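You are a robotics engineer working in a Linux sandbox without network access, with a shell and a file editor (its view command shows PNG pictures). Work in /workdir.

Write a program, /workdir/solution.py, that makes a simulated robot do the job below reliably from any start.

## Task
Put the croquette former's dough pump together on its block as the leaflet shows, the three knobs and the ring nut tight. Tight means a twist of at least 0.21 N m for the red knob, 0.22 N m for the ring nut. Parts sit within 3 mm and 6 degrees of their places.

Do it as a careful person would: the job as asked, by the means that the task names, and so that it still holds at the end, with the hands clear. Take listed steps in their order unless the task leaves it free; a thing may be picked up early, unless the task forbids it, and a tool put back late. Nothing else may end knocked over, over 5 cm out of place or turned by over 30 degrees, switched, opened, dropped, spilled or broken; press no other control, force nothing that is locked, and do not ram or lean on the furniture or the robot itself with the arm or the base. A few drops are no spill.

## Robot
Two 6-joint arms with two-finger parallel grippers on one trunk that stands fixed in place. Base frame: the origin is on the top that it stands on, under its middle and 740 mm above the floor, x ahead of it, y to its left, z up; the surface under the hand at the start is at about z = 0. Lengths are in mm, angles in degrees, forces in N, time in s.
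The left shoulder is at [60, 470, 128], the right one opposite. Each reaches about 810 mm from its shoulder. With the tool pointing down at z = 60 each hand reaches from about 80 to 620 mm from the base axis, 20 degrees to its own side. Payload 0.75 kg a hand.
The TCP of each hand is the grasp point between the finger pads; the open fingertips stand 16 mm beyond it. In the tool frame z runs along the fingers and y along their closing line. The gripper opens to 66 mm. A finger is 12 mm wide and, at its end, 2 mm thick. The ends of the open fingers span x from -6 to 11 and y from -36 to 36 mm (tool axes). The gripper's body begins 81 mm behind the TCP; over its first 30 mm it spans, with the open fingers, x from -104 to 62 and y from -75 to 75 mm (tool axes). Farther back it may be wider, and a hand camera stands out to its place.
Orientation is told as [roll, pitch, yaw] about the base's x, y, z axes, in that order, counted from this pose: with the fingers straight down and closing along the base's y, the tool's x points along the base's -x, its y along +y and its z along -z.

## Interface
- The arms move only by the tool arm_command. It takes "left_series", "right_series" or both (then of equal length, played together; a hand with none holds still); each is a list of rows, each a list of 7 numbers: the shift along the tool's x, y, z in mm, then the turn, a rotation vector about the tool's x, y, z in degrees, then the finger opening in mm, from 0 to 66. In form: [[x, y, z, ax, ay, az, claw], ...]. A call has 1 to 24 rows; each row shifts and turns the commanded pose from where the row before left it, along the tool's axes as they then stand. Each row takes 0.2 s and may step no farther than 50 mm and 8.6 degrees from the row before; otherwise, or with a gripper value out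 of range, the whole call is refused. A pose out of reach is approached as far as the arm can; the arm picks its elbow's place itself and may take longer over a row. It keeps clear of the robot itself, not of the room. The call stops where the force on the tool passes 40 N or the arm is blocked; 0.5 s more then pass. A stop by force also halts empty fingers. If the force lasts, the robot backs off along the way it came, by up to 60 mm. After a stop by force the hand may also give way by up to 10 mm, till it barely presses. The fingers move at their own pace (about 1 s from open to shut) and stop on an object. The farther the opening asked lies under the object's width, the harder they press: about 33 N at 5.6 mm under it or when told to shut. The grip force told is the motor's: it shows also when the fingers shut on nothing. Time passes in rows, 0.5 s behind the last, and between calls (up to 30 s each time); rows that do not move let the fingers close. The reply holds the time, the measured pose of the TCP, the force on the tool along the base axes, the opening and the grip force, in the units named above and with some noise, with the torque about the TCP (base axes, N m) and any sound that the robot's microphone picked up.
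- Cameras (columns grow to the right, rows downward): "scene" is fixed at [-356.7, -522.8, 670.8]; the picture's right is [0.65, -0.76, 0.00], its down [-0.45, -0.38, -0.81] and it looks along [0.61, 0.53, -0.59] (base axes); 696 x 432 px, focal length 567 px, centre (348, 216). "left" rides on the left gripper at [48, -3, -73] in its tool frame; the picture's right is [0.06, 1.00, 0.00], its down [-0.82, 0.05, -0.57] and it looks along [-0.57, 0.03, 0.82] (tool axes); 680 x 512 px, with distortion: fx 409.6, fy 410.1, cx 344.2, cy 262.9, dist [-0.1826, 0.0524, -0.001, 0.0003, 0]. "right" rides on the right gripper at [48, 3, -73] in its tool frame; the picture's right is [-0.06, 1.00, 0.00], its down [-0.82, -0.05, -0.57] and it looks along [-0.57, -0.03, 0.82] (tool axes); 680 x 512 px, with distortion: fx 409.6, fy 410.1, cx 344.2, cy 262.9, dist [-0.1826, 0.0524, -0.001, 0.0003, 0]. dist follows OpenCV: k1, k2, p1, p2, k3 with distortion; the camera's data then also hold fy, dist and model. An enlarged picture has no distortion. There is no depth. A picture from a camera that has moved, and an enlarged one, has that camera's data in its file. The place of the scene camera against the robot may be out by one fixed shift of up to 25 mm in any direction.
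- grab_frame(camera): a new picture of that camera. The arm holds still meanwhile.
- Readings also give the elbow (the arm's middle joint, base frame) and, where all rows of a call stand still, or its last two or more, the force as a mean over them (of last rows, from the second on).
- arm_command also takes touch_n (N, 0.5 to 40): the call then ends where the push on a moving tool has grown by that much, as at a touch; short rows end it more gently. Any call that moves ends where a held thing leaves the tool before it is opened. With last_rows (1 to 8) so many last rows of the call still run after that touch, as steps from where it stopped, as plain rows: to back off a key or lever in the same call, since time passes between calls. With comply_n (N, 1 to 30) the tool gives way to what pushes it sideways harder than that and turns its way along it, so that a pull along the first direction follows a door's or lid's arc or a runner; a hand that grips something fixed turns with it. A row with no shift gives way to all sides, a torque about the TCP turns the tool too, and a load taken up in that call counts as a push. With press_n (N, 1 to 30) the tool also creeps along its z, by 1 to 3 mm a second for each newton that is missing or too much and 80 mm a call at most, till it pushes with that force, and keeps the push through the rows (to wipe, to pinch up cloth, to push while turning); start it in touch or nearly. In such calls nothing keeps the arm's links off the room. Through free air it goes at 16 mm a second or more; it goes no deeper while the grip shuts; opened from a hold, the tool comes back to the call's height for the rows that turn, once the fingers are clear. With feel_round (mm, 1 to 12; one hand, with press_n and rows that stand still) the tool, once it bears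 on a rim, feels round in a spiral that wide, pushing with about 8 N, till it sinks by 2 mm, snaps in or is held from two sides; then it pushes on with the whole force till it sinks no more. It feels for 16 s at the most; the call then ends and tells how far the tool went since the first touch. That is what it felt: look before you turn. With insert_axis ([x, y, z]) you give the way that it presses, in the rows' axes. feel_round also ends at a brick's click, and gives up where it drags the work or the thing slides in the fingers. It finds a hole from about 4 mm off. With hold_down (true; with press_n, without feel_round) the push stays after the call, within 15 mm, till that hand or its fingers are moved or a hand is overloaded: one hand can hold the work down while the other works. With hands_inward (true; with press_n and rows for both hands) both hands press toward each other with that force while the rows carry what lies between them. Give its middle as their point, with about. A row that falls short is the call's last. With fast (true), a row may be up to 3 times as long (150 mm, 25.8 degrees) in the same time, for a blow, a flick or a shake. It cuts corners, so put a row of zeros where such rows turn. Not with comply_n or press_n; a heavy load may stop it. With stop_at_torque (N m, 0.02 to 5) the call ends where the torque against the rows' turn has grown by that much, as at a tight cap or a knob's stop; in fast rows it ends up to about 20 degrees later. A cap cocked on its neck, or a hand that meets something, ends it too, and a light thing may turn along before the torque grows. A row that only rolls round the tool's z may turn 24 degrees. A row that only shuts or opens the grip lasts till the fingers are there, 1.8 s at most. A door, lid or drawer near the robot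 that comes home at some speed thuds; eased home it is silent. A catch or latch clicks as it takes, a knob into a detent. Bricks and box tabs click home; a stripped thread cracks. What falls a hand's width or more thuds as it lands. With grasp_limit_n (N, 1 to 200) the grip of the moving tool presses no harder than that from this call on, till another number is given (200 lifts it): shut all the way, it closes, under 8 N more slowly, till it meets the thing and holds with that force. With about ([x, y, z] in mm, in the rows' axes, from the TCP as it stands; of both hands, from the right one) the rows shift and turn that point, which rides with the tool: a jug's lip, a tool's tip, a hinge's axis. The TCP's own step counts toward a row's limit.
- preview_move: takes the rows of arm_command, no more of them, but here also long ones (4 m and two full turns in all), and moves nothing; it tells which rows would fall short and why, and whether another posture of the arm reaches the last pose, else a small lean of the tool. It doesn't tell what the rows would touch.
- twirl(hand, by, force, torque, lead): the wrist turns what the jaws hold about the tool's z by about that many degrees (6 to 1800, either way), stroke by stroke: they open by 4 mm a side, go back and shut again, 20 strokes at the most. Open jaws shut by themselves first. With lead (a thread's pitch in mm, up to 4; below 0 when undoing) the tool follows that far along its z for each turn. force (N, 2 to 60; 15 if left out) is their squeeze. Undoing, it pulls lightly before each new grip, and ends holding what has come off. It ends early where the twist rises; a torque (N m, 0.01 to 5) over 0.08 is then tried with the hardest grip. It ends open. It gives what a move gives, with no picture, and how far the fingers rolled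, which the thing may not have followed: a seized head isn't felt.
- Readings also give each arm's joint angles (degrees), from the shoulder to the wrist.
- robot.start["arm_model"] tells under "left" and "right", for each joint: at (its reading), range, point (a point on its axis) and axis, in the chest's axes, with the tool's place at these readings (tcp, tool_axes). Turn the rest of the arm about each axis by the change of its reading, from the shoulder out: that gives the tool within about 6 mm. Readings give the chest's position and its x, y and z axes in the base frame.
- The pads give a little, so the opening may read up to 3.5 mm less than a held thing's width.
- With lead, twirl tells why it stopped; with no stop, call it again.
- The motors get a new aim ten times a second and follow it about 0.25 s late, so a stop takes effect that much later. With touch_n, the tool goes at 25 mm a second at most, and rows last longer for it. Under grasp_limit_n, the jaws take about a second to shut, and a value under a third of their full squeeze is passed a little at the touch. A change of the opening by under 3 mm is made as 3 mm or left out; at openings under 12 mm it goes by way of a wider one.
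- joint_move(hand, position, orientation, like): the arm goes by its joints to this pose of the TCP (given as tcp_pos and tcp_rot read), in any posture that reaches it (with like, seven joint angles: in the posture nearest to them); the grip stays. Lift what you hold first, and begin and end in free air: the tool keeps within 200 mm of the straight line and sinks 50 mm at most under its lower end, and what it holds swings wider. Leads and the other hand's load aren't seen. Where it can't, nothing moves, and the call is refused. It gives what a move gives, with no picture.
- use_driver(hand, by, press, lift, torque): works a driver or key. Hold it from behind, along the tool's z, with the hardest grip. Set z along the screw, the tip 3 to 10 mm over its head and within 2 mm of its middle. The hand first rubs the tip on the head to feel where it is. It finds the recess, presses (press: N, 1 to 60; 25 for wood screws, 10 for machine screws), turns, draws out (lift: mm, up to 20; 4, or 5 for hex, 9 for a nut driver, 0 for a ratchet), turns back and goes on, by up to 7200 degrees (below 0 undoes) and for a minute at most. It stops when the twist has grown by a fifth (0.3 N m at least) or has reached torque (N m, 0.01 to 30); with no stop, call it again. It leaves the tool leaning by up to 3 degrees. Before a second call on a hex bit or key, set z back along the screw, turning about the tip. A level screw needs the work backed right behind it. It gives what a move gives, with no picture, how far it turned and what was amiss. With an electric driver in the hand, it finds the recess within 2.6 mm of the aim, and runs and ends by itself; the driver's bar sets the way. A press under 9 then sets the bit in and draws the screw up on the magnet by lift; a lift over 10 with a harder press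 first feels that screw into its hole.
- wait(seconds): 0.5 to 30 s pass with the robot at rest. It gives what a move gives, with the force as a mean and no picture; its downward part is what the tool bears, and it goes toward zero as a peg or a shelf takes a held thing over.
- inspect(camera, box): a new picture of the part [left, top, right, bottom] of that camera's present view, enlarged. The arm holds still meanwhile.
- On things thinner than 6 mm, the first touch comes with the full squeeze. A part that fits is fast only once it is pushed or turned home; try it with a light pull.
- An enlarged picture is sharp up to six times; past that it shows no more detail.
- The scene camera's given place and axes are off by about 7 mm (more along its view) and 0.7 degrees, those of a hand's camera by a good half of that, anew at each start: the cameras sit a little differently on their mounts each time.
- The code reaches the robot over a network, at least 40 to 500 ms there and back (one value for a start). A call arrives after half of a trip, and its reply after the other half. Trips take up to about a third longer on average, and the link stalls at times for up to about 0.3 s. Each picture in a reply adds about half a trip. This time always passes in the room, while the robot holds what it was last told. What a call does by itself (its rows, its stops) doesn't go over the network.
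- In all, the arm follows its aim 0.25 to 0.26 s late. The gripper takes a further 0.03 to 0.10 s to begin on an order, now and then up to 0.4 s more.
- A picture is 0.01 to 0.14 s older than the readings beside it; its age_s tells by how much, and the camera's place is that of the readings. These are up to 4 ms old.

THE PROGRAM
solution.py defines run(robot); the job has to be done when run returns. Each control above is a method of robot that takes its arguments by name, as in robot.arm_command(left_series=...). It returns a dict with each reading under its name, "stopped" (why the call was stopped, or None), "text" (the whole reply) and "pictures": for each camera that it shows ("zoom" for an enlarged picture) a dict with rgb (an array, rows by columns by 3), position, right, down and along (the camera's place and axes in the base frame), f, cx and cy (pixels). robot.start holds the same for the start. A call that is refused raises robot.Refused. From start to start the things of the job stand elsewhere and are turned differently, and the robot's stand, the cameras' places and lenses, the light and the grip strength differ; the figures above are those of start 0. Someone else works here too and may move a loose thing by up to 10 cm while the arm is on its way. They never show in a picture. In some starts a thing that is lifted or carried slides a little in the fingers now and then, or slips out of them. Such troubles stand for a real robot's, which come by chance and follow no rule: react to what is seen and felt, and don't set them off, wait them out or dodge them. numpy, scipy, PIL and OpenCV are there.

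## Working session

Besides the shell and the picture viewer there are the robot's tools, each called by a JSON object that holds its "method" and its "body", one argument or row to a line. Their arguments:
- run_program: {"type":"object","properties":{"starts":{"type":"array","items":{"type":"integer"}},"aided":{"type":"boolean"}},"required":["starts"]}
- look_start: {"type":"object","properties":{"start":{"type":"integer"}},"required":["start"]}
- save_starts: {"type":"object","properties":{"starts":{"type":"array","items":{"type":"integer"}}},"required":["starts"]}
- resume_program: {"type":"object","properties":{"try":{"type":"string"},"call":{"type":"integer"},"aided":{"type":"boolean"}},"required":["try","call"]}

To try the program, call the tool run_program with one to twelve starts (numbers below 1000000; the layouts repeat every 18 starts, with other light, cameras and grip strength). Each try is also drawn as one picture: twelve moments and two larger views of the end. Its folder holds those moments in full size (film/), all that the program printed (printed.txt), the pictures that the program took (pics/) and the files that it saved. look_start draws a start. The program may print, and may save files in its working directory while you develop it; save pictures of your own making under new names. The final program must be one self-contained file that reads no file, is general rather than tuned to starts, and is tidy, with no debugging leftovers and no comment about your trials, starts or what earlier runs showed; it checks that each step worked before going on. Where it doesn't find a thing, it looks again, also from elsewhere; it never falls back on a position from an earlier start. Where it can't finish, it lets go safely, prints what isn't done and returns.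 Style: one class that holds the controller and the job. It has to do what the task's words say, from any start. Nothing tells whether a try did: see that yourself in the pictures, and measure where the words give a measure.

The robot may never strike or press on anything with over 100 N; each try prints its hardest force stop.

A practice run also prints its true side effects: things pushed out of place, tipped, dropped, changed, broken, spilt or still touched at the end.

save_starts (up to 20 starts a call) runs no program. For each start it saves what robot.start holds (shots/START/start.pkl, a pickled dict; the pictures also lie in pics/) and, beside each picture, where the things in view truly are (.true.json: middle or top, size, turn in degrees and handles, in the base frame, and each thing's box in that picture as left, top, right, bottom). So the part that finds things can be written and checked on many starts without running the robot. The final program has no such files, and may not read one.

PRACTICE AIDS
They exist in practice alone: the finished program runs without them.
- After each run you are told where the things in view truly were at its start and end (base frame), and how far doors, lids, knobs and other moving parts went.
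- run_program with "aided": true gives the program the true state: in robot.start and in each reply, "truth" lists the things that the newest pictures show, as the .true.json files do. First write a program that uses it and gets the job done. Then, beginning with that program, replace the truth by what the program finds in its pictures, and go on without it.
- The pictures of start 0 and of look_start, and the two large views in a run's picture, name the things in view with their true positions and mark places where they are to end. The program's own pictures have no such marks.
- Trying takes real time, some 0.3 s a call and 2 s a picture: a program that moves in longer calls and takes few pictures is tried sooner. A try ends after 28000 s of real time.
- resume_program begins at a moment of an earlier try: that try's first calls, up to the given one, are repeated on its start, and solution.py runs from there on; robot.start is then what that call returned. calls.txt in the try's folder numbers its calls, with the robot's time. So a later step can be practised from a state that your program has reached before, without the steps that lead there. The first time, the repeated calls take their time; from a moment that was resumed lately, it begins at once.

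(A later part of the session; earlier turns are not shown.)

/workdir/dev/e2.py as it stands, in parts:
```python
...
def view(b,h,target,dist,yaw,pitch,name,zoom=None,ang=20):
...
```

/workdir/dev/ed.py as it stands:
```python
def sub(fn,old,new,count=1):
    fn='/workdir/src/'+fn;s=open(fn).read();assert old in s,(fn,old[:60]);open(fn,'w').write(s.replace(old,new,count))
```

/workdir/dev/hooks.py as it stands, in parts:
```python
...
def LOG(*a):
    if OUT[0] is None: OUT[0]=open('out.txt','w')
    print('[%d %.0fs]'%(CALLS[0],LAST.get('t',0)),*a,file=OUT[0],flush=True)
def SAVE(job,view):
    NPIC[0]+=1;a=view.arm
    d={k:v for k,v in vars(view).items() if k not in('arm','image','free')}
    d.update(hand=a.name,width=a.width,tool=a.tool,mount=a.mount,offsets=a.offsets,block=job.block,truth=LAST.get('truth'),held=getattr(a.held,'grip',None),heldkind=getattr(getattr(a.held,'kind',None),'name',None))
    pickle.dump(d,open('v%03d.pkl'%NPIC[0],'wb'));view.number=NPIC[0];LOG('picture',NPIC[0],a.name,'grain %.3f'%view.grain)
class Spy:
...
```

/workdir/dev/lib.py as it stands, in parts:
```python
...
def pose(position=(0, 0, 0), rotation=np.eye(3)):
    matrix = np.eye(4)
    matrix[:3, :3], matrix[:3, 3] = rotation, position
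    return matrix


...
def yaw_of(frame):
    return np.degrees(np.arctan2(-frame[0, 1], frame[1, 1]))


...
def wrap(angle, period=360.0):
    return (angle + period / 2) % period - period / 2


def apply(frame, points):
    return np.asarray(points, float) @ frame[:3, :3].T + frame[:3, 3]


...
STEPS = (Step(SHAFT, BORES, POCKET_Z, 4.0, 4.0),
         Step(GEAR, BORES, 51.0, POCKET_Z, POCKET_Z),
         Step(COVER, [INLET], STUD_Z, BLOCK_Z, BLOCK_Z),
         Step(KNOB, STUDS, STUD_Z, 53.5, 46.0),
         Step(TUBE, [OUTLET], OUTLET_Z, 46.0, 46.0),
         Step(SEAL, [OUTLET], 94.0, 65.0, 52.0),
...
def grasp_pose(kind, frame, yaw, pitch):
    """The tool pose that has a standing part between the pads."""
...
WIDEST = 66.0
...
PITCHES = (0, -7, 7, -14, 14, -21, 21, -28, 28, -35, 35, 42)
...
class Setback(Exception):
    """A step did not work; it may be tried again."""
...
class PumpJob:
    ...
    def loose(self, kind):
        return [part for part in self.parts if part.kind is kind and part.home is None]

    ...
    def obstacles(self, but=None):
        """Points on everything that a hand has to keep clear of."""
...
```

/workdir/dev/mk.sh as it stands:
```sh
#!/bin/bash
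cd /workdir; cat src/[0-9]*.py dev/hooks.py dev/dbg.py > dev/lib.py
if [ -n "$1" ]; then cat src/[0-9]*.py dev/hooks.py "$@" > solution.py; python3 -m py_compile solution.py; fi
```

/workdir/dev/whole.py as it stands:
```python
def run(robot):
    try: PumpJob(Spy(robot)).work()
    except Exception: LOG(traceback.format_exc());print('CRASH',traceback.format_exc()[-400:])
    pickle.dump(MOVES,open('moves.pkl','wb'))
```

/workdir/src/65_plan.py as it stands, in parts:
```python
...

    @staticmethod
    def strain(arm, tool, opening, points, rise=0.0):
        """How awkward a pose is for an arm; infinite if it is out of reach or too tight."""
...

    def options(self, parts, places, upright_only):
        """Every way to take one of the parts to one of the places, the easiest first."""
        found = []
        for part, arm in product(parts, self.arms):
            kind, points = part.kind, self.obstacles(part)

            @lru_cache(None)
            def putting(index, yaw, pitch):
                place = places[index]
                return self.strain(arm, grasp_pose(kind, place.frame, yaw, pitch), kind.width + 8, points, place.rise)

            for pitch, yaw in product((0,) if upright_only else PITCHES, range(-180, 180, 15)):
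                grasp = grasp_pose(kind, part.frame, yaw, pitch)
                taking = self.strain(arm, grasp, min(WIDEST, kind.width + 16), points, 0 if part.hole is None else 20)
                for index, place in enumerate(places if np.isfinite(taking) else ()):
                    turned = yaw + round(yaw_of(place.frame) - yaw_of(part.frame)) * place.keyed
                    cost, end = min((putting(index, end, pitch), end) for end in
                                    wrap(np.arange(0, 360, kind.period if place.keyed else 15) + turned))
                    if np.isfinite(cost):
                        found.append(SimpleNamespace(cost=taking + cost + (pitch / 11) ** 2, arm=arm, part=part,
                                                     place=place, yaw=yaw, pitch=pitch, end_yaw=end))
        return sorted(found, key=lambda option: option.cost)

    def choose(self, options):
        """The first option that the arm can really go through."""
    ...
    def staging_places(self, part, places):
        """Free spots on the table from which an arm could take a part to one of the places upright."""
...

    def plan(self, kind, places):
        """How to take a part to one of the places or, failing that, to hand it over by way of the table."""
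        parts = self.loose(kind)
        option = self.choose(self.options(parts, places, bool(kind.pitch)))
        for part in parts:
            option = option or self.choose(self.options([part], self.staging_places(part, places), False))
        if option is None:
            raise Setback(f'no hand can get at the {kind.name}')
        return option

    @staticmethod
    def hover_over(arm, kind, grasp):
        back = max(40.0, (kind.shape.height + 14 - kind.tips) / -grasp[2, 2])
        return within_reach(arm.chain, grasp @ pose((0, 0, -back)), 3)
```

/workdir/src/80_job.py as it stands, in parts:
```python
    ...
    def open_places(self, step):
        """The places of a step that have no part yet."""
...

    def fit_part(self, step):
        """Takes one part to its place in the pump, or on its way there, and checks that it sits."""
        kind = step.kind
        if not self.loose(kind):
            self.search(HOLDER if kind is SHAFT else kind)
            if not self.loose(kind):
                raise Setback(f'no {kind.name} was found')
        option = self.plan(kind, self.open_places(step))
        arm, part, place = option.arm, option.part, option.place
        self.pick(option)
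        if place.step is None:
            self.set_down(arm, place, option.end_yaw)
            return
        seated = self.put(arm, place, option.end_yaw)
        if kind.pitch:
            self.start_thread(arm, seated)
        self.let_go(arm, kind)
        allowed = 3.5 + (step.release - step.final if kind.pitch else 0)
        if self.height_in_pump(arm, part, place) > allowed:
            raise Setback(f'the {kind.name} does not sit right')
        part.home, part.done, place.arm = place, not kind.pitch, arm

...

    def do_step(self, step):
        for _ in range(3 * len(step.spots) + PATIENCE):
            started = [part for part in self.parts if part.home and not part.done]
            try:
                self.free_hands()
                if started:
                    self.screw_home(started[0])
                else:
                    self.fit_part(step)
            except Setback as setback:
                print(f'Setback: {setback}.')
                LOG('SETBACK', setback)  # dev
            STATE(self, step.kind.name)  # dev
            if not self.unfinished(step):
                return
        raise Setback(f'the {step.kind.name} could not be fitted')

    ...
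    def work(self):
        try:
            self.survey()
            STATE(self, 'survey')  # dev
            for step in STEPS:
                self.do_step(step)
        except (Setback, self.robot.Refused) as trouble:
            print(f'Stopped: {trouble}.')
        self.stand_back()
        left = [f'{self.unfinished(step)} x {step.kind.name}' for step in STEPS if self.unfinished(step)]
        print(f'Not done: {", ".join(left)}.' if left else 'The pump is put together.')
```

```bash
cd /workdir/dev && cat > e21.py <<'E'
from ed import sub
sub('65_plan.py',"""    def options(self, parts, places, upright_only):
""","""    def grasps(self, part, points, pitches=PITCHES):
        \"\"\"Every arm, yaw and pitch with which a part can be taken, and how awkward that is.\"\"\"
        kind = part.kind
        for pitch, arm, yaw in product(pitches, self.arms, range(-180, 180, 15)):
            strain = self.strain(arm, grasp_pose(kind, part.frame, yaw, pitch), min(WIDEST, kind.width + 16), points,
                                 0 if part.hole is None else 20)
            if np.isfinite(strain):
                yield arm, yaw, pitch, strain + (pitch / 11) ** 2

    def options(self, parts, places, pitches=PITCHES):
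""")
s=open('/workdir/src/65_plan.py').read()
a=s.index("        for part, arm in product(parts, self.arms):");b=s.index("        return sorted(found, key=lambda option: option.cost)")
s=s[:a]+'''        for part in parts:
            kind, points = part.kind, self.obstacles(part)

            @lru_cache(None)
            def putting(side, index, yaw, pitch):
                tool = grasp_pose(kind, places[index].frame, yaw, pitch)
                return self.strain(self.arms[side < 0], tool, kind.width + 8, points, places[index].rise)

            for (arm, yaw, pitch, taking), (index, place) in product(self.grasps(part, points, pitches), enumerate(places)):
                turned = yaw + round(yaw_of(place.frame) - yaw_of(part.frame)) * place.keyed
                cost, end = min((putting(arm.side, index, end, pitch), end) for end in
                                wrap(np.arange(0, 360, kind.period if place.keyed else 15) + turned))
                if np.isfinite(cost):
                    found.append(SimpleNamespace(cost=taking + cost, arm=arm, part=part, place=place,
                                                 yaw=yaw, pitch=pitch, end_yaw=end))
'''+s[b:]
a=s.index("    def plan(");b=s.index("    @staticmethod\n    def hover_over")
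s=s[:a]+'''    def relay(self, part, step):
        """How to take a part to a free spot on the table from where it can go on into the pump."""
        return self.choose(self.options([part], self.staging_places(part, self.open_places(step))))

    def hemmed_in(self, steps):
        """The parts of later steps, each with its step, that the pump will by then keep the hands from."""
        pump = []
        for step in steps:
            for part in self.loose(step.kind) if pump else ():
                if not any(self.grasps(part, np.vstack([self.obstacles(part), *pump]))):
                    yield part, step
            pump += [apply(self.block @ pose((*spot, step.final + 4)), step.kind.shape.rims[::4, :3])
                     for spot in step.spots]

    def plan(self, steps):
        """The next part to move, and how: straight into the pump if that can be."""
        step, option = steps[0], None
        parts = self.loose(step.kind)
        for part, later in self.hemmed_in(steps):
            option = option or self.relay(part, later)
        option = option or self.choose(self.options(parts, self.open_places(step), (0,) if step.kind.pitch else PITCHES))
        for part in parts:
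            option = option or self.relay(part, step)
        if option is None:
            raise Setback(f'no hand can get at the {step.kind.name}')
        return option

'''+s[b:]
open('/workdir/src/65_plan.py','w').write(s)
sub('80_job.py',"""    def fit_part(self, step):
        \"\"\"Takes one part to its place in the pump, or on its way there, and checks that it sits.\"\"\"
        kind = step.kind
""","""    def fit_part(self, steps):
        \"\"\"Takes one part to its place in the pump, or on its way there, and checks that it sits.\"\"\"
        step, kind = steps[0], steps[0].kind
""")
sub('80_job.py',"self.plan(kind, self.open_places(step))","self.plan(steps)")
sub('80_job.py',"""    def do_step(self, step):
""","""    def do_step(self, steps):
        \"\"\"Does the first of the steps that remain.\"\"\"
        step = steps[0]
""")
sub('80_job.py',"self.fit_part(step)","self.fit_part(steps)")
sub('80_job.py',"""            for step in STEPS:
                self.do_step(step)""","""            for number in range(len(STEPS)):
                self.do_step(STEPS[number:])""")
E
python3 e21.py && cd .. && bash dev/mk.sh dev/whole.py && (python3 dev/fake3.py 0 1 2 3 4 5 6 7 8 > /tmp/f1.txt 2>&1 & python3 dev/fake3.py 10 11 12 13 14 16 17 > /tmp/f2.txt 2>&1; wait; cat /tmp/f1.txt /tmp/f2.txt | sed 's/  */ /g')
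```

```text
start 0 (307, 50) []: shaft r 1.0 0 ; shaft r 1.7 -7 ; gear r 1.7 0 ; gear r 5.4 -14 ; cover l 2.8 0 ; knob l 0.0 0 ; knob l 0.0 0 ; knob l 0.0 0 ; filling tube l 2.1 -7 ; seal r 7.1 -7 ; nozzle r 6.5 -14 ; ring nut r 4.9 21 RELAY [ 160. -180.]; ring nut r 0.8 0 ;The pump is put together.
 t 629 cpu 11
start 1 (307, 50) []: shaft r 1.0 0 ; shaft r 1.7 -7 ; gear r 1.9 0 ; gear r 4.3 -14 ; cover l 2.2 -7 ; knob l 0.0 0 ; knob r 0.0 0 ; knob l 0.0 0 ; filling tube r 2.4 0 ; seal r 6.4 0 ; nozzle r 7.4 7 ; ring nut r 0.8 0 ;The pump is put together.
 t 608 cpu 9
start 2 (307, 3) []: shaft r 0.9 0 ; shaft r 1.0 0 ; gear r 1.7 0 ; gear l 2.0 -7 ; cover l 3.1 0 ; knob l 0.0 0 ; knob l 0.0 0 ; knob r 0.0 0 ; filling tube r 1.0 0 ; seal r 8.9 7 ; nozzle r 5.2 -14 ; ring nut r 0.8 0 ;The pump is put together.
 t 596 cpu 9
start 3 (257, 50) []: shaft r 1.0 0 ; shaft r 1.4 -7 ; gear r 1.8 0 ; gear r 1.9 -7 ; cover l 1.8 0 ; knob l 0.0 0 ; knob l 0.1 0 ; knob l 0.4 0 ; filling tube l 1.0 0 ; seal r 6.8 0 ; nozzle r 3.3 0 ; ring nut r 3.0 14 RELAY [ 160. -140.]; ring nut r 2.3 0 ;The pump is put together.
 t 614 cpu 10
start 4 (307, 3) []: shaft r 0.9 0 ; shaft r 1.0 0 ; gear r 1.7 0 ; gear r 1.6 0 ; cover l 0.9 0 ; knob l 0.0 0 ; knob l 0.3 0 ; knob l 4.4 0 ; filling tube r 1.4 -7 ; seal r 6.6 0 ; nozzle r 3.3 0 ; ring nut r 0.9 0 ;The pump is put together.
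 t 589 cpu 9
start 5 (307, 3) []: shaft r 0.9 0 ; shaft r 1.0 0 ; gear l 1.7 0 ; gear r 1.7 0 ; cover l 0.3 0 ; knob l 0.0 0 ; knob l 0.0 0 ; knob r 6.9 0 ; filling tube l 3.9 -14 ; seal r 6.9 -7 ; nozzle r 3.5 0 ; ring nut r 0.9 0 ;The pump is put together.
 t 613 cpu 11
start 6 (257, 0) []: shaft r 0.9 0 ; shaft r 1.0 0 ; gear r 1.8 0 ; gear r 6.4 -21 ; cover l 1.9 7 ; knob l 0.0 0 ; knob l 0.0 0 ; knob l 4.3 0 ; filling tube r 4.6 -21 ; seal r 9.1 -14 ; nozzle r 3.3 0 ; ring nut r 1.6 0 ;The pump is put together.
 t 590 cpu 12
start 7 (257, 50) []: seal l 6.2 21 RELAY [440. 100.]; shaft r 1.0 0 ; shaft r 1.4 -7 ; gear r 2.2 -7 ; gear r 3.7 -14 ; cover l 0.5 0 ; knob l 0.0 0 ; knob r 0.0 0 ; knob l 0.0 0 ; filling tube r 1.4 -7 ; seal l 6.4 0 ; nozzle r 3.3 0 ; ring nut r 0.8 0 ;The pump is put together.
 t 625 cpu 13
start 8 (307, 3) []: shaft r 0.9 0 ; shaft r 1.0 0 ; gear r 2.1 -7 ; gear r 2.7 7 ; cover l 0.2 0 ; knob l 0.0 0 ; knob l 0.0 0 ; knob r 0.4 0 ; filling tube r 1.0 0 ; seal r 6.4 0 ; nozzle l 7.7 -14 ; ring nut r 0.8 0 ;The pump is put together.
 t 613 cpu 11
start 10 (307, 3) []: shaft r 0.9 0 ; shaft r 1.0 0 ; gear r 1.7 0 ; gear r 2.4 -7 ; cover l 8.4 -28 ; knob l 0.0 0 ; knob l 0.0 0 ; knob r 3.6 14 RELAY [ 200. -180.]; knob r 0.0 0 ; filling tube r 1.0 0 ; seal r 8.1 -7 ; nozzle r 3.3 0 ; ring nut r 1.8 0 ;The pump is put together.
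 t 605 cpu 10
start 11 (307, 3) []: nozzle r 3.9 0 RELAY [ 160. -180.]; shaft r 0.9 0 ; shaft r 1.1 0 ; gear r 1.7 0 ; gear r 1.8 0 ; cover l 2.1 0 ; knob l 0.0 0 ; knob l 0.9 0 ; knob l 5.3 -21 RELAY [440. -60.]; knob r 0.6 0 ; filling tube r 9.7 -28 ; seal l 11.8 -14 ; nozzle r 3.3 0 ; ring nut r 0.9 0 ;The pump is put together.
 t 654 cpu 11
start 12 (257, 0) []: shaft r 1.0 0 ; shaft r 6.8 0 ; gear l 2.5 7 ; gear r 9.6 -28 ; cover l 0.4 0 ; knob l 0.0 0 ; knob l 0.0 0 ; knob l 4.0 0 ; filling tube r 1.0 0 ; seal r 6.4 0 ; nozzle l 7.3 -21 ; ring nut r 0.8 0 ;The pump is put together.
 t 592 cpu 9
start 13 (257, 50) []: shaft r 1.0 0 ; shaft r 1.4 -7 ; gear l 2.0 -7 ; gear r 10.9 -28 ; cover l 19.5 42 ; knob l 0.0 0 ; knob l 0.0 0 ; knob l 1.3 0 ; filling tube r 1.0 0 ; seal r 6.4 0 ; nozzle r 3.3 0 ; ring nut r 0.8 0 ;The pump is put together.
 t 593 cpu 9
start 14 (257, 0) []: shaft r 0.9 0 ; shaft r 1.0 0 ; gear r 1.7 0 ; gear r 1.7 0 ; cover l 2.9 0 ; knob l 0.0 0 ; knob r 0.0 0 ; knob l 0.6 0 ; filling tube r 1.0 0 ; seal r 6.4 0 ; nozzle r 3.3 0 ; ring nut r 0.9 0 ;The pump is put together.
 t 610 cpu 9
start 16 (257, 0) []: shaft r 1.0 0 ; shaft r 1.3 0 ; gear r 1.7 0 ; gear r 1.7 0 ; cover l 0.4 0 ; knob l 0.0 0 ; knob l 3.0 0 ; knob l 14.4 21 RELAY [400. -20.]; knob r 0.0 0 ; filling tube l 2.6 -14 ; seal l 7.7 -14 ; nozzle r 3.3 0 ; ring nut r 0.8 0 ;The pump is put together.
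 t 616 cpu 11
start 17 (307, 50) []: shaft r 1.0 0 ; shaft r 1.8 -7 ; gear r 1.8 0 ; gear l 3.1 -14 ; cover l 2.9 0 ; knob l 0.0 0 ; knob l 0.0 0 ; knob l 2.7 -7 RELAY [ 240. -100.]; knob r 0.0 0 ; filling tube l 1.4 -7 ; seal l 12.1 -21 ; nozzle r 3.3 0 ; ring nut r 0.9 0 ;The pump is put together.
 t 616 cpu 13
```

```bash
cd /workdir && python3 - <<'E'
s=open('dev/hooks.py').read()
s=s.replace("""LOG('picture',NPIC[0],a.name,'grain %.3f'%view.grain)""","""LOG('picture',NPIC[0],a.name,'grain %.3f'%view.grain,*[('TIPPED',t['name'],t['centre'],t['tilt'],t['yaw']) for t in LAST.get('truth') or [] if t.get('tilt',0)>15 and t['name']!='leaflet'])""")
open('dev/hooks.py','w').write(s)
E
bash dev/mk.sh dev/whole.py; df -h /workdir | tail -1; du -sh runs
```

```text
/dev/vda        252G  2.8G   79G   4% /
1.4G	runs
```

{"method": "run_program", "body": {
  "starts": [0,1,3,5,7,13],
  "aided": true
}}

```text
start 0: the program ran to its end; ended at 935 s after 479 calls; force stops 0; side effects: none; picture: runs/018_start0/film.png
truly, at the start (base frame, mm): gear shaft middle [268.0, -157.0, 28.0], turned -87.0 degrees; pump gear middle [313.0, -309.0, 16.0], turned 154.0 degrees; gear shaft middle [272.0, -217.0, 28.0], turned -87.0 degrees; pump gear middle [146.0, -18.0, 16.0], turned 122.0 degrees; pump cover middle [145.0, 268.0, 17.0], turned 81.0 degrees; filling tube middle [326.0, 130.0, 24.0], turned 161.0 degrees; nozzle seal middle [119.0, -300.0, 3.0], turned -151.0 degrees; dough nozzle middle [123.0, -132.0, 18.0], turned -121.0 degrees; red knob middle [337.0, 265.0, 12.0], turned 37.0 degrees; red knob middle [412.0, 257.0, 12.0], turned 120.0 degrees; red knob middle [465.0, 353.0, 12.0], turned -119.0 degrees; ring nut middle [584.0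, -268.0, 8.0], turned 153.0 degrees; shaft block middle [270.0, -187.0, 10.0], turned -87.0 degrees; leaflet middle [617.0, -2.0, 133.0], turned -92.0 degrees
truly, at the end (base frame, mm): pump gear middle [307.0, -20.0, 36.0], turned -176.0 degrees; pump gear middle [307.0, 21.0, 36.0], turned 18.0 degrees; pump cover middle [304.0, -1.0, 55.0], turned -91.0 degrees; filling tube middle [345.0, -75.0, 70.0], turned 146.0 degrees; dough nozzle middle [344.0, -75.0, 75.0], turned 119.0 degrees; red knob middle [259.0, -68.0, 57.0], turned -31.0 degrees; red knob middle [259.0, 68.0, 57.0], turned 68.0 degrees; red knob middle [357.0, 0.0, 57.0], turned 173.0 degrees; ring nut middle [345.0, -75.0, 64.0], turned -97.0 degrees; shaft block middle [268.0, -188.0, 10.0], turned -87.0 degrees
Setback: the cover is not where it was.
The pump is put together.

start 1: the program ran to its end; ended at 958 s after 462 calls; force stops 0; side effects: none; picture: runs/018_start1/film.png
truly, at the start (base frame, mm): gear shaft middle [292.0, -104.0, 28.0], turned -86.0 degrees; pump gear middle [177.0, -106.0, 16.0], turned 77.0 degrees; gear shaft middle [296.0, -164.0, 28.0], turned -86.0 degrees; pump gear middle [105.0, -201.0, 16.0], turned -28.0 degrees; pump cover middle [135.0, 266.0, 17.0], turned -134.0 degrees; filling tube middle [482.0, -227.0, 24.0], turned -143.0 degrees; nozzle seal middle [202.0, -200.0, 3.0], turned 112.0 degrees; dough nozzle middle [592.0, -235.0, 18.0], turned -76.0 degrees; red knob middle [403.0, -130.0, 12.0], turned -19.0 degrees; red knob middle [438.0, 162.0, 12.0], turned -53.0 degrees; red knob middle [439.0, 309.0, 12.0], turned -76.0 degrees; ring nut middle [404.0, -373.0, 8.0], turned -50.0 degrees; leaflet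 middle [613.0, 40.0, 133.0], turned -100.0 degrees; shaft block middle [294.0, -134.0, 10.0], turned -86.0 degrees
truly, at the end (base frame, mm): gear shaft middle [307.0, 30.0, 28.0], turned -55.0 degrees; pump gear middle [307.0, 30.0, 36.0], turned 47.0 degrees; gear shaft middle [307.0, 71.0, 28.0], turned -71.0 degrees; pump gear middle [308.0, 71.0, 36.0], turned -70.0 degrees; pump cover middle [304.0, 50.0, 55.0], turned -90.0 degrees; dough nozzle middle [345.0, -25.0, 75.0], turned 120.0 degrees; red knob middle [259.0, -18.0, 57.0], turned -60.0 degrees; red knob middle [357.0, 50.0, 57.0], turned -89.0 degrees; red knob middle [259.0, 118.0, 57.0], turned -142.0 degrees; ring nut middle [345.0, -25.0, 64.0], turned -12.0 degrees; shaft block middle [294.0, -134.0, 10.0], turned -86.0 degrees
Setback: the knob slipped out of the fingers.
Setback: the fingers missed the nozzle.
The pump is put together.

start 3: the program ran to its end; ended at 117 s after 45 calls; force stops 0; side effects: none; picture: runs/018_start3/film.png
truly, at the start (base frame, mm): gear shaft middle [371.0, -106.0, 28.0], turned -77.0 degrees; pump gear middle [201.0, -206.0, 16.0], turned 174.0 degrees; gear shaft middle [385.0, -164.0, 28.0], turned -77.0 degrees; pump gear middle [478.0, -245.0, 16.0], turned -65.0 degrees; pump cover middle [218.0, 335.0, 17.0], turned 75.0 degrees; filling tube middle [407.0, 267.0, 24.0], turned -59.0 degrees; nozzle seal middle [457.0, -62.0, 3.0], turned 130.0 degrees; dough nozzle middle [389.0, -297.0, 18.0], turned 94.0 degrees; red knob middle [451.0, 91.0, 12.0], turned 78.0 degrees; red knob middle [432.0, 157.0, 12.0], turned -60.0 degrees; red knob middle [394.0, 59.0, 12.0], turned 124.0 degrees; ring nut middle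 [79.0, -320.0, 8.0], turned 12.0 degrees; shaft block middle [378.0, -135.0, 10.0], turned -77.0 degrees; leaflet middle [613.0, 34.0, 133.0], turned -88.0 degrees
truly, at the end (base frame, mm): gear shaft middle [371.0, -106.0, 28.0], turned -77.0 degrees; pump gear middle [201.0, -206.0, 16.0], turned 174.0 degrees; gear shaft middle [385.0, -164.0, 28.0], turned -77.0 degrees; pump gear middle [478.0, -245.0, 16.0], turned -65.0 degrees; pump cover middle [218.0, 335.0, 17.0], turned 75.0 degrees; filling tube middle [407.0, 267.0, 24.0], turned -59.0 degrees; nozzle seal middle [457.0, -62.0, 3.0], turned 130.0 degrees; dough nozzle middle [389.0, -297.0, 18.0], turned 94.0 degrees; red knob middle [451.0, 91.0, 12.0], turned 78.0 degrees; red knob middle [432.0, 157.0, 12.0], turned -60.0 degrees; red knob middle [394.0, 59.0, 12.0], turned 124.0 degrees; ring nut middle [79.0, -320.0, 8.0], turned 12.0 degrees; shaft block middle [378.0, -135.0, 10.0], turned -77.0 degrees
Stopped: the left arm cannot get there.
Not done: 2 x shaft, 2 x gear, 1 x cover, 3 x knob, 1 x filling tube, 1 x seal, 1 x nozzle, 1 x ring nut.

start 5: the program ran to its end; ended at 896 s after 477 calls; force stops 0; side effects: none; picture: runs/018_start5/film.png
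truly, at the start (base frame, mm): gear shaft middle [433.0, -180.0, 28.0], turned -99.0 degrees; pump gear middle [344.0, 184.0, 16.0], turned 19.0 degrees; gear shaft middle [424.0, -239.0, 28.0], turned -99.0 degrees; pump gear middle [468.0, -90.0, 16.0], turned 2.0 degrees; pump cover middle [390.0, 388.0, 17.0], turned -3.0 degrees; filling tube middle [160.0, 94.0, 24.0], turned -1.0 degrees; nozzle seal middle [157.0, -163.0, 3.0], turned 4.0 degrees; dough nozzle middle [502.0, -191.0, 18.0], turned 69.0 degrees; red knob middle [393.0, -26.0, 12.0], turned 77.0 degrees; red knob middle [450.0, 53.0, 12.0], turned -12.0 degrees; red knob middle [457.0, 217.0, 12.0], turned -98.0 degrees; ring nut middle [267.0, -388.0, 8.0], turned -29.0 degrees; shaft block middle [429.0, -210.0, 10.0], turned -99.0 degrees; leaflet middle [665.0, -56.0, 133.0], turned -90.0 degrees
truly, at the end (base frame, mm): pump gear middle [307.0, -21.0, 36.0], turned -10.0 degrees; pump gear middle [307.0, 20.0, 36.0], turned 33.0 degrees; pump cover middle [304.0, 0.0, 55.0], turned -90.0 degrees; filling tube middle [345.0, -75.0, 70.0], turned 44.0 degrees; dough nozzle middle [345.0, -75.0, 75.0], turned 53.0 degrees; red knob middle [259.0, -68.0, 57.0], turned -64.0 degrees; red knob middle [357.0, 0.0, 57.0], turned -49.0 degrees; red knob middle [259.0, 68.0, 57.0], turned -150.0 degrees; ring nut middle [345.0, -75.0, 64.0], turned 5.0 degrees; shaft block middle [429.0, -209.0, 10.0], turned -99.0 degrees
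The pump is put together.

start 7: the program ran to its end; ended at 933 s after 482 calls; force stops 0; side effects: none; picture: runs/018_start7/film.png
truly, at the start (base frame, mm): gear shaft middle [373.0, -118.0, 28.0], turned -109.0 degrees; pump gear middle [141.0, -103.0, 16.0], turned -114.0 degrees; gear shaft middle [353.0, -175.0, 28.0], turned -109.0 degrees; pump gear middle [126.0, -271.0, 16.0], turned 90.0 degrees; pump cover middle [189.0, 290.0, 17.0], turned -139.0 degrees; filling tube middle [437.0, -7.0, 24.0], turned 130.0 degrees; nozzle seal middle [117.0, 14.0, 3.0], turned -8.0 degrees; dough nozzle middle [447.0, -303.0, 18.0], turned 94.0 degrees; red knob middle [207.0, -120.0, 12.0], turned 100.0 degrees; red knob middle [391.0, 149.0, 12.0], turned -164.0 degrees; red knob middle [351.0, 229.0, 12.0], turned 117.0 degrees; ring nut middle [338.0, -302.0, 8.0], turned -174.0 degrees; shaft block middle [363.0, -146.0, 10.0], turned -109.0 degrees; leaflet middle [626.0, 19.0, 133.0], turned -90.0 degrees
truly, at the end (base frame, mm): pump gear middle [257.0, 70.0, 36.0], turned -157.0 degrees; pump gear middle [257.0, 29.0, 36.0], turned 90.0 degrees; pump cover middle [253.0, 49.0, 55.0], turned -90.0 degrees; filling tube middle [295.0, -24.0, 70.0], turned 158.0 degrees; nozzle seal middle [295.0, -24.0, 55.0], turned -92.0 degrees; dough nozzle middle [295.0, -25.0, 75.0], turned 124.0 degrees; red knob middle [209.0, 118.0, 57.0], turned 136.0 degrees; red knob middle [307.0, 50.0, 57.0], turned 158.0 degrees; red knob middle [209.0, -18.0, 57.0], turned 64.0 degrees; ring nut middle [295.0, -25.0, 64.0], turned -153.0 degrees; shaft block middle [363.0, -146.0, 10.0], turned -109.0 degrees
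The pump is put together.

start 13: the program ran to its end; ended at 1157 s after 436 calls; force stops 0; side effects: none; picture: runs/018_start13/film.png
truly, at the start (base frame, mm): gear shaft middle [303.0, -108.0, 28.0], turned -105.0 degrees; pump gear middle [70.0, -109.0, 16.0], turned -42.0 degrees; gear shaft middle [287.0, -166.0, 28.0], turned -105.0 degrees; pump gear middle [450.0, 30.0, 16.0], turned -70.0 degrees; pump cover middle [51.0, 197.0, 17.0], turned -90.0 degrees; filling tube middle [200.0, -96.0, 24.0], turned -122.0 degrees; nozzle seal middle [363.0, -218.0, 3.0], turned 72.0 degrees; dough nozzle middle [409.0, -142.0, 18.0], turned 17.0 degrees; red knob middle [316.0, 314.0, 12.0], turned -97.0 degrees; red knob middle [448.0, 351.0, 12.0], turned -43.0 degrees; red knob middle [351.0, 254.0, 12.0], turned -130.0 degrees; ring nut middle [233.0, -359.0, 8.0], turned -135.0 degrees; shaft block middle [295.0, -137.0, 10.0], turned -105.0 degrees; leaflet middle [605.0, 153.0, 133.0], turned -87.0 degrees
truly, at the end (base frame, mm): gear shaft middle [257.0, 29.0, 28.0], turned -90.0 degrees; pump gear middle [-6.0, -132.0, 16.0], turned -50.0 degrees; gear shaft middle [257.0, 71.0, 28.0], turned -91.0 degrees; pump gear middle [257.0, 70.0, 36.0], turned -85.0 degrees; pump cover middle [51.0, 197.0, 17.0], turned -90.0 degrees; filling tube middle [200.0, -96.0, 24.0], turned -122.0 degrees; nozzle seal middle [363.0, -218.0, 3.0], turned 72.0 degrees; dough nozzle middle [409.0, -142.0, 18.0], turned 17.0 degrees; red knob middle [316.0, 314.0, 12.0], turned -97.0 degrees; red knob middle [448.0, 351.0, 12.0], turned -43.0 degrees; red knob middle [351.0, 254.0, 12.0], turned -130.0 degrees; ring nut middle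 [233.0, -359.0, 8.0], turned -135.0 degrees; shaft block middle [295.0, -137.0, 10.0], turned -105.0 degrees; leaflet middle [605.0, 153.0, 133.0], turned -87.0 degrees
Setback: the gear is not where it was.
Setback: the left arm cannot get there.
Setback: the left arm cannot get there.
Setback: the left arm cannot get there.
Setback: the left arm cannot get there.
Setback: the left arm cannot get there.
Setback: the left arm cannot get there.
Setback: the left arm cannot get there.
Setback: the left arm cannot get there.
Setback: the left arm cannot get there.
Setback: the left arm cannot get there.
Stopped: the gear could not be fitted.
Not done: 1 x gear, 1 x cover, 3 x knob, 1 x filling tube, 1 x seal, 1 x nozzle, 1 x ring nut.
```

```bash
cd /workdir; tail -22 runs/018_start3/out.txt | cut -c1-200; echo; awk '/chosen gear/{n++} n>=2{print}' runs/018_start13/out.txt | head -50 | cut -c1-200
```

```text
[38 80s] block left 0.94 856 [260.82  51.63  -0.08  -0.1    0.25  -0.03]
[38 80s] calib [261.06  52.1   -0.05  -0.19   0.53  -0.31  -0.83   0.19  -0.25  -2.34  -0.27   0.32   0.3    0.09   0.01  -0.9   -0.07  -0.08   2.43  -0.42  -1.17  -2.51  -0.09   0.63   0.05  -0.09  -
[38 80s] block left 0.37 207 [265.5   53.18 -20.85  -9.56   7.3   -7.39]
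[38 80s] block left 0.96 404 [257.7   51.08  -2.45  -0.08   0.48   0.18]
[38 80s] calib [260.04  52.05   0.11  -0.05   0.44  -0.3   -0.86   0.21   0.06  -1.95  -0.52   0.69   0.28   0.12   0.    -0.8   -0.09  -0.04   2.42  -0.42  -1.22  -2.36  -0.19   0.51   0.04  -0.11  -
[38 80s] block left 0.89 750 [260.29  51.87  -1.2   -0.1    0.6    0.28]
[38 80s] calib [259.92  52.05   0.13  -0.04   0.41  -0.23  -0.85   0.16   0.07  -2.05  -0.59   0.51   0.27   0.12   0.    -0.78  -0.09  -0.03   2.42  -0.42  -1.22  -2.35  -0.2    0.49   0.04  -0.11  -
[38 80s] leaflet 68.524414 [520.  36.] 2.0
[38 80s] spotted cover [262.66 325.59] True
[38 80s] spotted shaft block [ 380.96 -132.52] True
[38 80s] spotted seal [460.98 -58.98] True
[38 80s] spotted knob [396.87  61.53] True
[38 80s] spotted knob [454.92  93.7 ] True
[38 80s] spotted knob [435.2  160.47] True
[38 80s] spotted filling tube [409.31 269.9 ] True
[38 80s] spotted nozzle [ 392.09 -294.52] True
[38 80s] spotted gear [ 479.8  -243.02] True
[40 105s] move left [279.61 221.5  329.47] err [-0.39  1.5  -0.53 -0.11 -0.03  0.27] F [ 0.7 -0.6  0. ] w 65.9
[41 105s] picture 19 left grain 0.070
[42 108s] move left [389.17 170.75 328.55] err [-0.83  0.75 -1.45  0.07  0.43  0.06] F [-1.3  3.1 -2.8] w 65.9
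[43 108s] picture 20 left grain 0.077
[45 116s] move left [260.75 389.28 200.16] err [ 0.75 -0.72  0.16 -0.1  -0.16 -0.06] F [-0.6 -0.4 -0.6] w 65.9

[103 234s] chosen gear right cost 10.2 165 -28 89.0 [  72.83 -109.31    0.  ] [257.62  33.03  20.  ]
[105 242s] move right [  93.61 -115.28   73.78] err [ 1.03 -0.68  0.3   0.09 -0.26  0.03] F [ 0.8 -0.2 -0.8] w 37.7
[106 242s] picture 29 right grain 0.087
[106 242s] examine gear 0.04 28 [ 0.33  0.17 -0.02 -0.03  0.    0.44]
[106 242s]   truth gear in block [-261.7  -182.23   16.  ] [0.0, 32.0] yaw -50.0 tilt 0 est-true [75.16 22.29 -0.02] est tilt 0.0
[106 242s] SETBACK the gear is not where it was
[106 242s] STATE 106 gear
[107 247s] move right [  75.41 -203.85  189.23] err [ 0.26 -0.64  0.15 -0.16 -0.14  0.13] F [ 0.   0.9 -0.9] w 65.8
[108 247s] picture 30 right grain 0.109
[109 252s] move right [ 164.71 -107.28  188.14] err [-2.02 -0.28 -0.94 -0.24  0.34  0.18] F [-0.7 -0.8 -2. ] w 65.8
[110 252s] picture 31 right grain 0.100
[112 260s] move right [ 260.35 -391.06  200.52] err [ 0.35 -1.06  0.52  0.08 -0.01 -0.2 ] F [ 0.4 -0.2 -0.3] w 65.8
[113 265s] move left [191.03 210.97 338.92] err [ 1.03  0.97 -1.08 -0.04 -0.36  0.05] F [-0.9  0.9 -2. ] w 65.8
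[114 265s] picture 32 left grain 0.085
[115 270s] move left [411.14 279.3  340.87] err [ 1.14 -0.7   0.87 -0.13 -0.16  0.12] F [ 3.6 -1.8  3.2] w 65.8
[116 270s] picture 33 left grain 0.072
[117 275s] move left [269.08 400.4  340.48] err [-0.92  0.4   0.48 -0.38  0.11 -0.03] F [-0.6  0.7 -0.2] w 65.8
[118 275s] picture 34 left grain 0.066
[119 280s] move left [329.52 130.79 339.97] err [-0.48  0.79 -0.03  0.2   0.06 -0.01] F [ 1.4  0.3 -0.8] w 65.8
[120 280s] picture 35 left grain 0.063
[122 288s] move left [259.59 390.39 200.03] err [-0.41  0.39  0.03  0.03  0.    0.15] F [-0.9  0.9 -0.2] w 65.8
[123 293s] move right [ 190.77 -211.26  339.  ] err [ 0.77 -1.26 -1.   -0.   -0.13 -0.1 ] F [-0.3 -0.8 -1.9] w 65.8
[124 293s] picture 36 right grain 0.137
[125 298s] move right [ 409.96 -280.63  340.31] err [-0.04 -0.63  0.31  0.04  0.18 -0.12] F [0.  1.2 0.3] w 65.8
[126 298s] picture 37 right grain 0.118
[127 303s] move right [ 269.37 -399.07  340.96] err [-0.63  0.93  0.96  0.43 -0.   -0.06] F [ 0.9 -0.4  1.1] w 65.8
[128 303s] picture 38 right grain 0.117
[129 307s] move right [ 329.57 -129.94  338.07] err [-0.43  0.06 -1.93 -0.29  0.26 -0.11] F [-0.3 -0.9 -0.7] w 65.8
[130 307s] picture 39 right grain 0.113
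[132 316s] move right [ 260.28 -389.6   199.88] err [ 0.28  0.4  -0.12 -0.08 -0.17  0.33] F [1.4 0.7 0.5] w 65.8
[134 324s] move left [279.12 219.3  328.71] err [-0.88 -0.7  -1.29  0.16  0.17 -0.15] F [-0.3 -1.  -0.3] w 65.8
[135 324s] picture 40 left grain 0.062
[136 327s] move left [389.43 170.51 329.6 ] err [-0.57  0.51 -0.4  -0.01  0.44 -0.1 ] F [-0.1 -0.5 -0.1] w 65.8
[137 327s] picture 41 left grain 0.072
[137 327s] SETBACK the left arm cannot get there
[137 327s] STATE 137 gear
[139 336s] move left [261.21 388.87 200.48] err [ 1.21 -1.13  0.48 -0.09 -0.08  0.14] F [ 0.2 -1.2  1.5] w 65.8
[140 340s] move right [  76.79 -204.8   187.92] err [ 1.64 -1.59 -1.16 -0.25 -0.13 -0.26] F [ 0.1 -0.3 -0.5] w 65.8
[141 340s] picture 42 right grain 0.111
[142 344s] move right [ 166.51 -107.09  188.78] err [-0.23 -0.1  -0.29 -0.17 -0.16 -0.03] F [-0.5 -0.5 -1.3] w 65.8
[143 344s] picture 43 right grain 0.097
[145 352s] move right [ 259.33 -389.52  199.16] err [-0.67  0.48 -0.84  0.25  0.14 -0.09] F [ 0.5 -0.4  0.7] w 65.8
[146 357s] move left [190.03 211.78 338.85] err [ 0.03  1.78 -1.15  0.11 -0.15 -0.1 ] F [-1.6  0.3 -2.1] w 65.8
[147 357s] picture 44 left grain 0.086
[148 362s] move left [409.14 281.3  342.2 ] err [-0.86  1.3   2.2  -0.09 -0.07  0.13] F [-3.7  0.8 -4.5] w 65.8
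[149 362s] picture 45 left grain 0.073
[150 367s] move left [270.13 399.   339.08] err [ 0.13 -1.   -0.92 -0.41  0.01 -0.  ] F [-0.3  0.4 -0.4] w 65.8
[151 367s] picture 46 left grain 0.064
[152 371s] move left [330.02 129.79 338.15] err [ 0.02 -0.21 -1.85  0.43  0.31 -0.17] F [-0.7  1.  -1. ] w 65.8
[153 371s] picture 47 left grain 0.063
```

```bash
cd /workdir && grep -B14 -A16 "SETBACK" runs/018_start1/out.txt | cut -c1-190; grep -h "RUN DOWN\|CAUGHT" runs/018_*/out.txt
```

```text
[264 543s]   truth knob in block [-48.24  68.23  57.  ] [46.0, 69.0] yaw -142.0 tilt 0 est-true [ 0.31 -0.05  0.31] est tilt 1.6
[264 543s] STATE 264 knob
[265 547s] move left [259.2  390.34 199.66] err [-0.8   0.34 -0.34  0.01 -0.16  0.1 ] F [ 0.  -0.3  0.6] w 40.3
[266 547s] preview_move {} every row is in reach
[266 547s] chosen knob right cost 0.1 60 0 60.0 [ 406.65 -124.86    0.  ] [260.58 -14.76  53.5 ]
[267 551s] move right [ 408.82 -122.7    66.12] err [ 2.17  2.16  2.12  0.35 -0.28  0.3 ] F [1.3 1.5 0.5] w 46.4
[268 551s] picture 42 right grain 0.069
[268 551s] examine knob 0.76 203 [ 0.04 -0.14  0.42  0.06 -0.19 -0.16]
[268 551s]   truth knob in block [  95.52 -179.91   12.  ] [0.0, 23.0] yaw -19.0 tilt 0 est-true [ 0.65 -0.81 -0.08] est tilt 0.2
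[269 554s] move right [ 406.75 -124.42   28.45] err [ 0.06  0.58  1.02  0.29 -0.   -0.09] F [-1.6 -0.5 -0.1] w 46.4
[270 556s] move right [ 406.95 -124.3    24.21] err [ 0.27  0.69 -0.22  0.03  0.15 -0.09] F [-0.9 -0.6 -0.6] w 46.4
[271 557s] fingers 0 30.4
[272 559s] move right [ 406.11 -124.19   44.69] err [-0.35  0.53 -1.7   0.01  0.22 -0.02] F [ 2.   2.1 -0.5] w 30.4
[273 562s] CUT t: 561.8 | left_gripper_width: 40.3 | right_gripper_width: 0.0 | stopped in row 6 (right hand): the held thing left the tool; the commanded pose is now the measured one
[273 562s] SETBACK the knob slipped out of the fingers
[273 562s] STATE 273 knob
[274 563s] fingers 12.0 12.2
[275 566s] move right [ 329.07 -175.23  196.28] err [-0.24  1.93 -0.92 -0.04  0.15  0.06] F [ 2.2  2.9 -0.1] w 66.1
[276 566s] picture 43 right grain 0.068
[276 566s] spotted knob [ 404.01 -124.16] True
[277 566s] preview_move {} every row is in reach
[277 566s] chosen knob right cost 0.1 60 0 60.0 [ 404.01 -124.16    0.  ] [260.58 -14.76  53.5 ]
[278 569s] move right [ 405.35 -124.82   63.45] err [ 1.35 -0.66 -0.55 -0.06 -0.01 -0.3 ] F [1.3 0.6 1.1] w 46.0
[279 569s] picture 44 right grain 0.065
[279 569s] examine knob 0.71 175 [ 0.38  0.09  0.27  0.07 -0.16  0.39]
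[279 569s]   truth knob in block [  93.52 -179.91   12.  ] [0.0, 23.0] yaw -38.0 tilt 0 est-true [ 0.37  0.15 -0.23] est tilt 0.2
[280 572s] move right [ 403.34 -125.23   25.06] err [-1.04 -1.16 -2.2  -0.22  0.31 -0.09] F [-1.3 -1.2 -1. ] w 46.0
[281 574s] move right [ 404.82 -123.9    24.35] err [ 0.44  0.18  0.08  0.2  -0.16 -0.08] F [-0.2  0.  -0.5] w 46.0
[282 575s] fingers 0 29.6
[283 577s] move right [ 404.68 -124.65   43.94] err [-0.14 -0.76 -2.51 -0.31  0.06  0.09] F [1.3 0.9 0.1] w 29.6
[284 581s] move right [259.81 -15.71  89.96] err [-1.01 -1.31 -0.12 -0.29  0.17  0.19] F [-2.5 -3.7 -1.2] w 29.6
--
[378 779s] move right [351.57 -17.79 113.31] err [-0.56 -0.73  0.21 -0.   -0.   -0.02] F [-0.5 -0.5 -1. ] w 35.3
[379 779s] picture 53 right grain 0.073
[379 779s]   truth seal in block [ 37.62 -73.85  55.  ] [52.0, 57.0] yaw 110.0 tilt 0 est-true [ 0.38 -1.15 -0.5 ] est tilt 0.0
[379 779s] colour share seal 0.5837231
[379 779s] STATE 379 seal
[380 779s] preview_move {} every row is in reach
[380 779s] chosen nozzle right cost 7.7 -90 7 105.0 [ 597.9  -225.34    0.  ] [346.69 -20.3   57.  ]
[382 791s] move right [ 598.61 -236.27   63.04] err [ 0.71 -2.24 -3.68 -0.24  0.37 -0.09] F [ 0.7 -0.9 -1.1] w 40.7
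[383 791s] picture 54 right grain 0.063
[383 791s] examine nozzle 0.64 228 [-0.17 -0.44  0.66  0.16 -0.17 -3.11]
[383 791s]   truth nozzle in block [ 284.42 -285.09   18.  ] [0.0, 36.0] yaw -76.0 tilt 0 est-true [1.03 0.32 0.66] est tilt 0.2
[384 794s] move right [ 599.4  -228.3    31.62] err [ 1.67  1.67  0.97  0.16 -0.13 -0.03] F [-0.9  0.1 -0.4] w 40.7
[385 796s] move right [ 597.05 -229.15   27.2 ] err [-0.68  0.45 -0.47  0.15 -0.04 -0.01] F [-1.8 -0.3 -1. ] w 40.7
[386 797s] fingers 0 30.0
[386 797s] SETBACK the fingers missed the nozzle
[386 797s] STATE 386 nozzle
[387 798s] fingers 42.0 42.2
[388 798s] preview_move {} every row is in reach
[388 798s] chosen nozzle right cost 7.7 -90 7 105.0 [ 597.73 -225.78    0.66] [346.69 -20.3   57.  ]
[389 803s] move right [ 597.18 -235.29   69.  ] err [-0.54 -0.81  1.63  0.06 -0.03 -0.03] F [-0.3  1.   0.8] w 39.1
[390 803s] picture 55 right grain 0.065
[390 803s] examine nozzle 0.80 281 [ 2.17  0.25  0.48 -0.09 -0.04 -2.64]
[390 803s]   truth nozzle in block [ 287.42 -285.09   18.  ] [0.0, 36.0] yaw -75.0 tilt 0 est-true [0.19 0.57 1.14] est tilt 0.2
[391 805s] move right [ 598.01 -228.92   30.26] err [-1.88  0.8  -0.87 -0.04  0.27  0.02] F [-0.1  0.5 -0.3] w 39.1
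[392 807s] move right [ 600.69 -228.08   32.86] err [ 0.8   1.27  4.71  0.16 -0.43 -0.06] F [ 0.   0.1 -0.1] w 39.1
[393 808s] move right [ 599.62 -228.89   27.38] err [-0.27  0.46 -0.77 -0.14  0.07 -0.01] F [-5.5 -2.  -0.5] w 39.1
[394 810s] fingers 0 22.4
[395 812s] move right [ 599.72 -229.48   50.38] err [-0.2  -0.59 -0.1  -0.1   0.    0.29] F [-1.2 -0.9 -0.7] w 22.4
[398 825s] move right [344.8  -18.73 135.08] err [-0.89 -1.62  3.83  0.26 -0.37  0.07] F [-4.  -5.9 -0.9] w 22.4
[399 827s] move right [345.27 -16.2  125.73] err [-0.43  0.91 -1.51  0.07 -0.    0.02] F [-0.7 -0.9 -0.6] w 22.4
[400 827s] picture 56 right grain 0.080
[217 424s] RUN DOWN knob True 2196.5171553628766 0.48
[278 549s] RUN DOWN knob True 2180.5309088088447 0.48
[344 680s] RUN DOWN knob True 2177.090048541464 0.44
[475 926s] RUN DOWN ring nut True 1090.4468126712072 0.5
[199 409s] RUN DOWN knob True 2187.0910852552956 0.45
[261 539s] RUN DOWN knob True 2180.3326253450246 0.44
[337 696s] RUN DOWN knob True 2186.93979338102 0.46
[458 949s] RUN DOWN ring nut True 1093.58356474358 0.53
[205 393s] RUN DOWN knob True 2179.821979686748 0.46
[271 520s] RUN DOWN knob True 2187.4512186034835 0.49
[348 667s] RUN DOWN knob True 2193.8095499758206 0.43
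[367 701s] CAUGHT
[374 711s] CAUGHT
[473 888s] RUN DOWN ring nut True 1099.7927757683285 0.46
[216 413s] RUN DOWN knob True 2183.2629564363865 0.45
[282 548s] RUN DOWN knob True 2176.7261790188286 0.43
[370 716s] RUN DOWN knob True 2176.7593712064204 0.48
[477 922s] RUN DOWN ring nut True 1092.7889039557765 0.56
```

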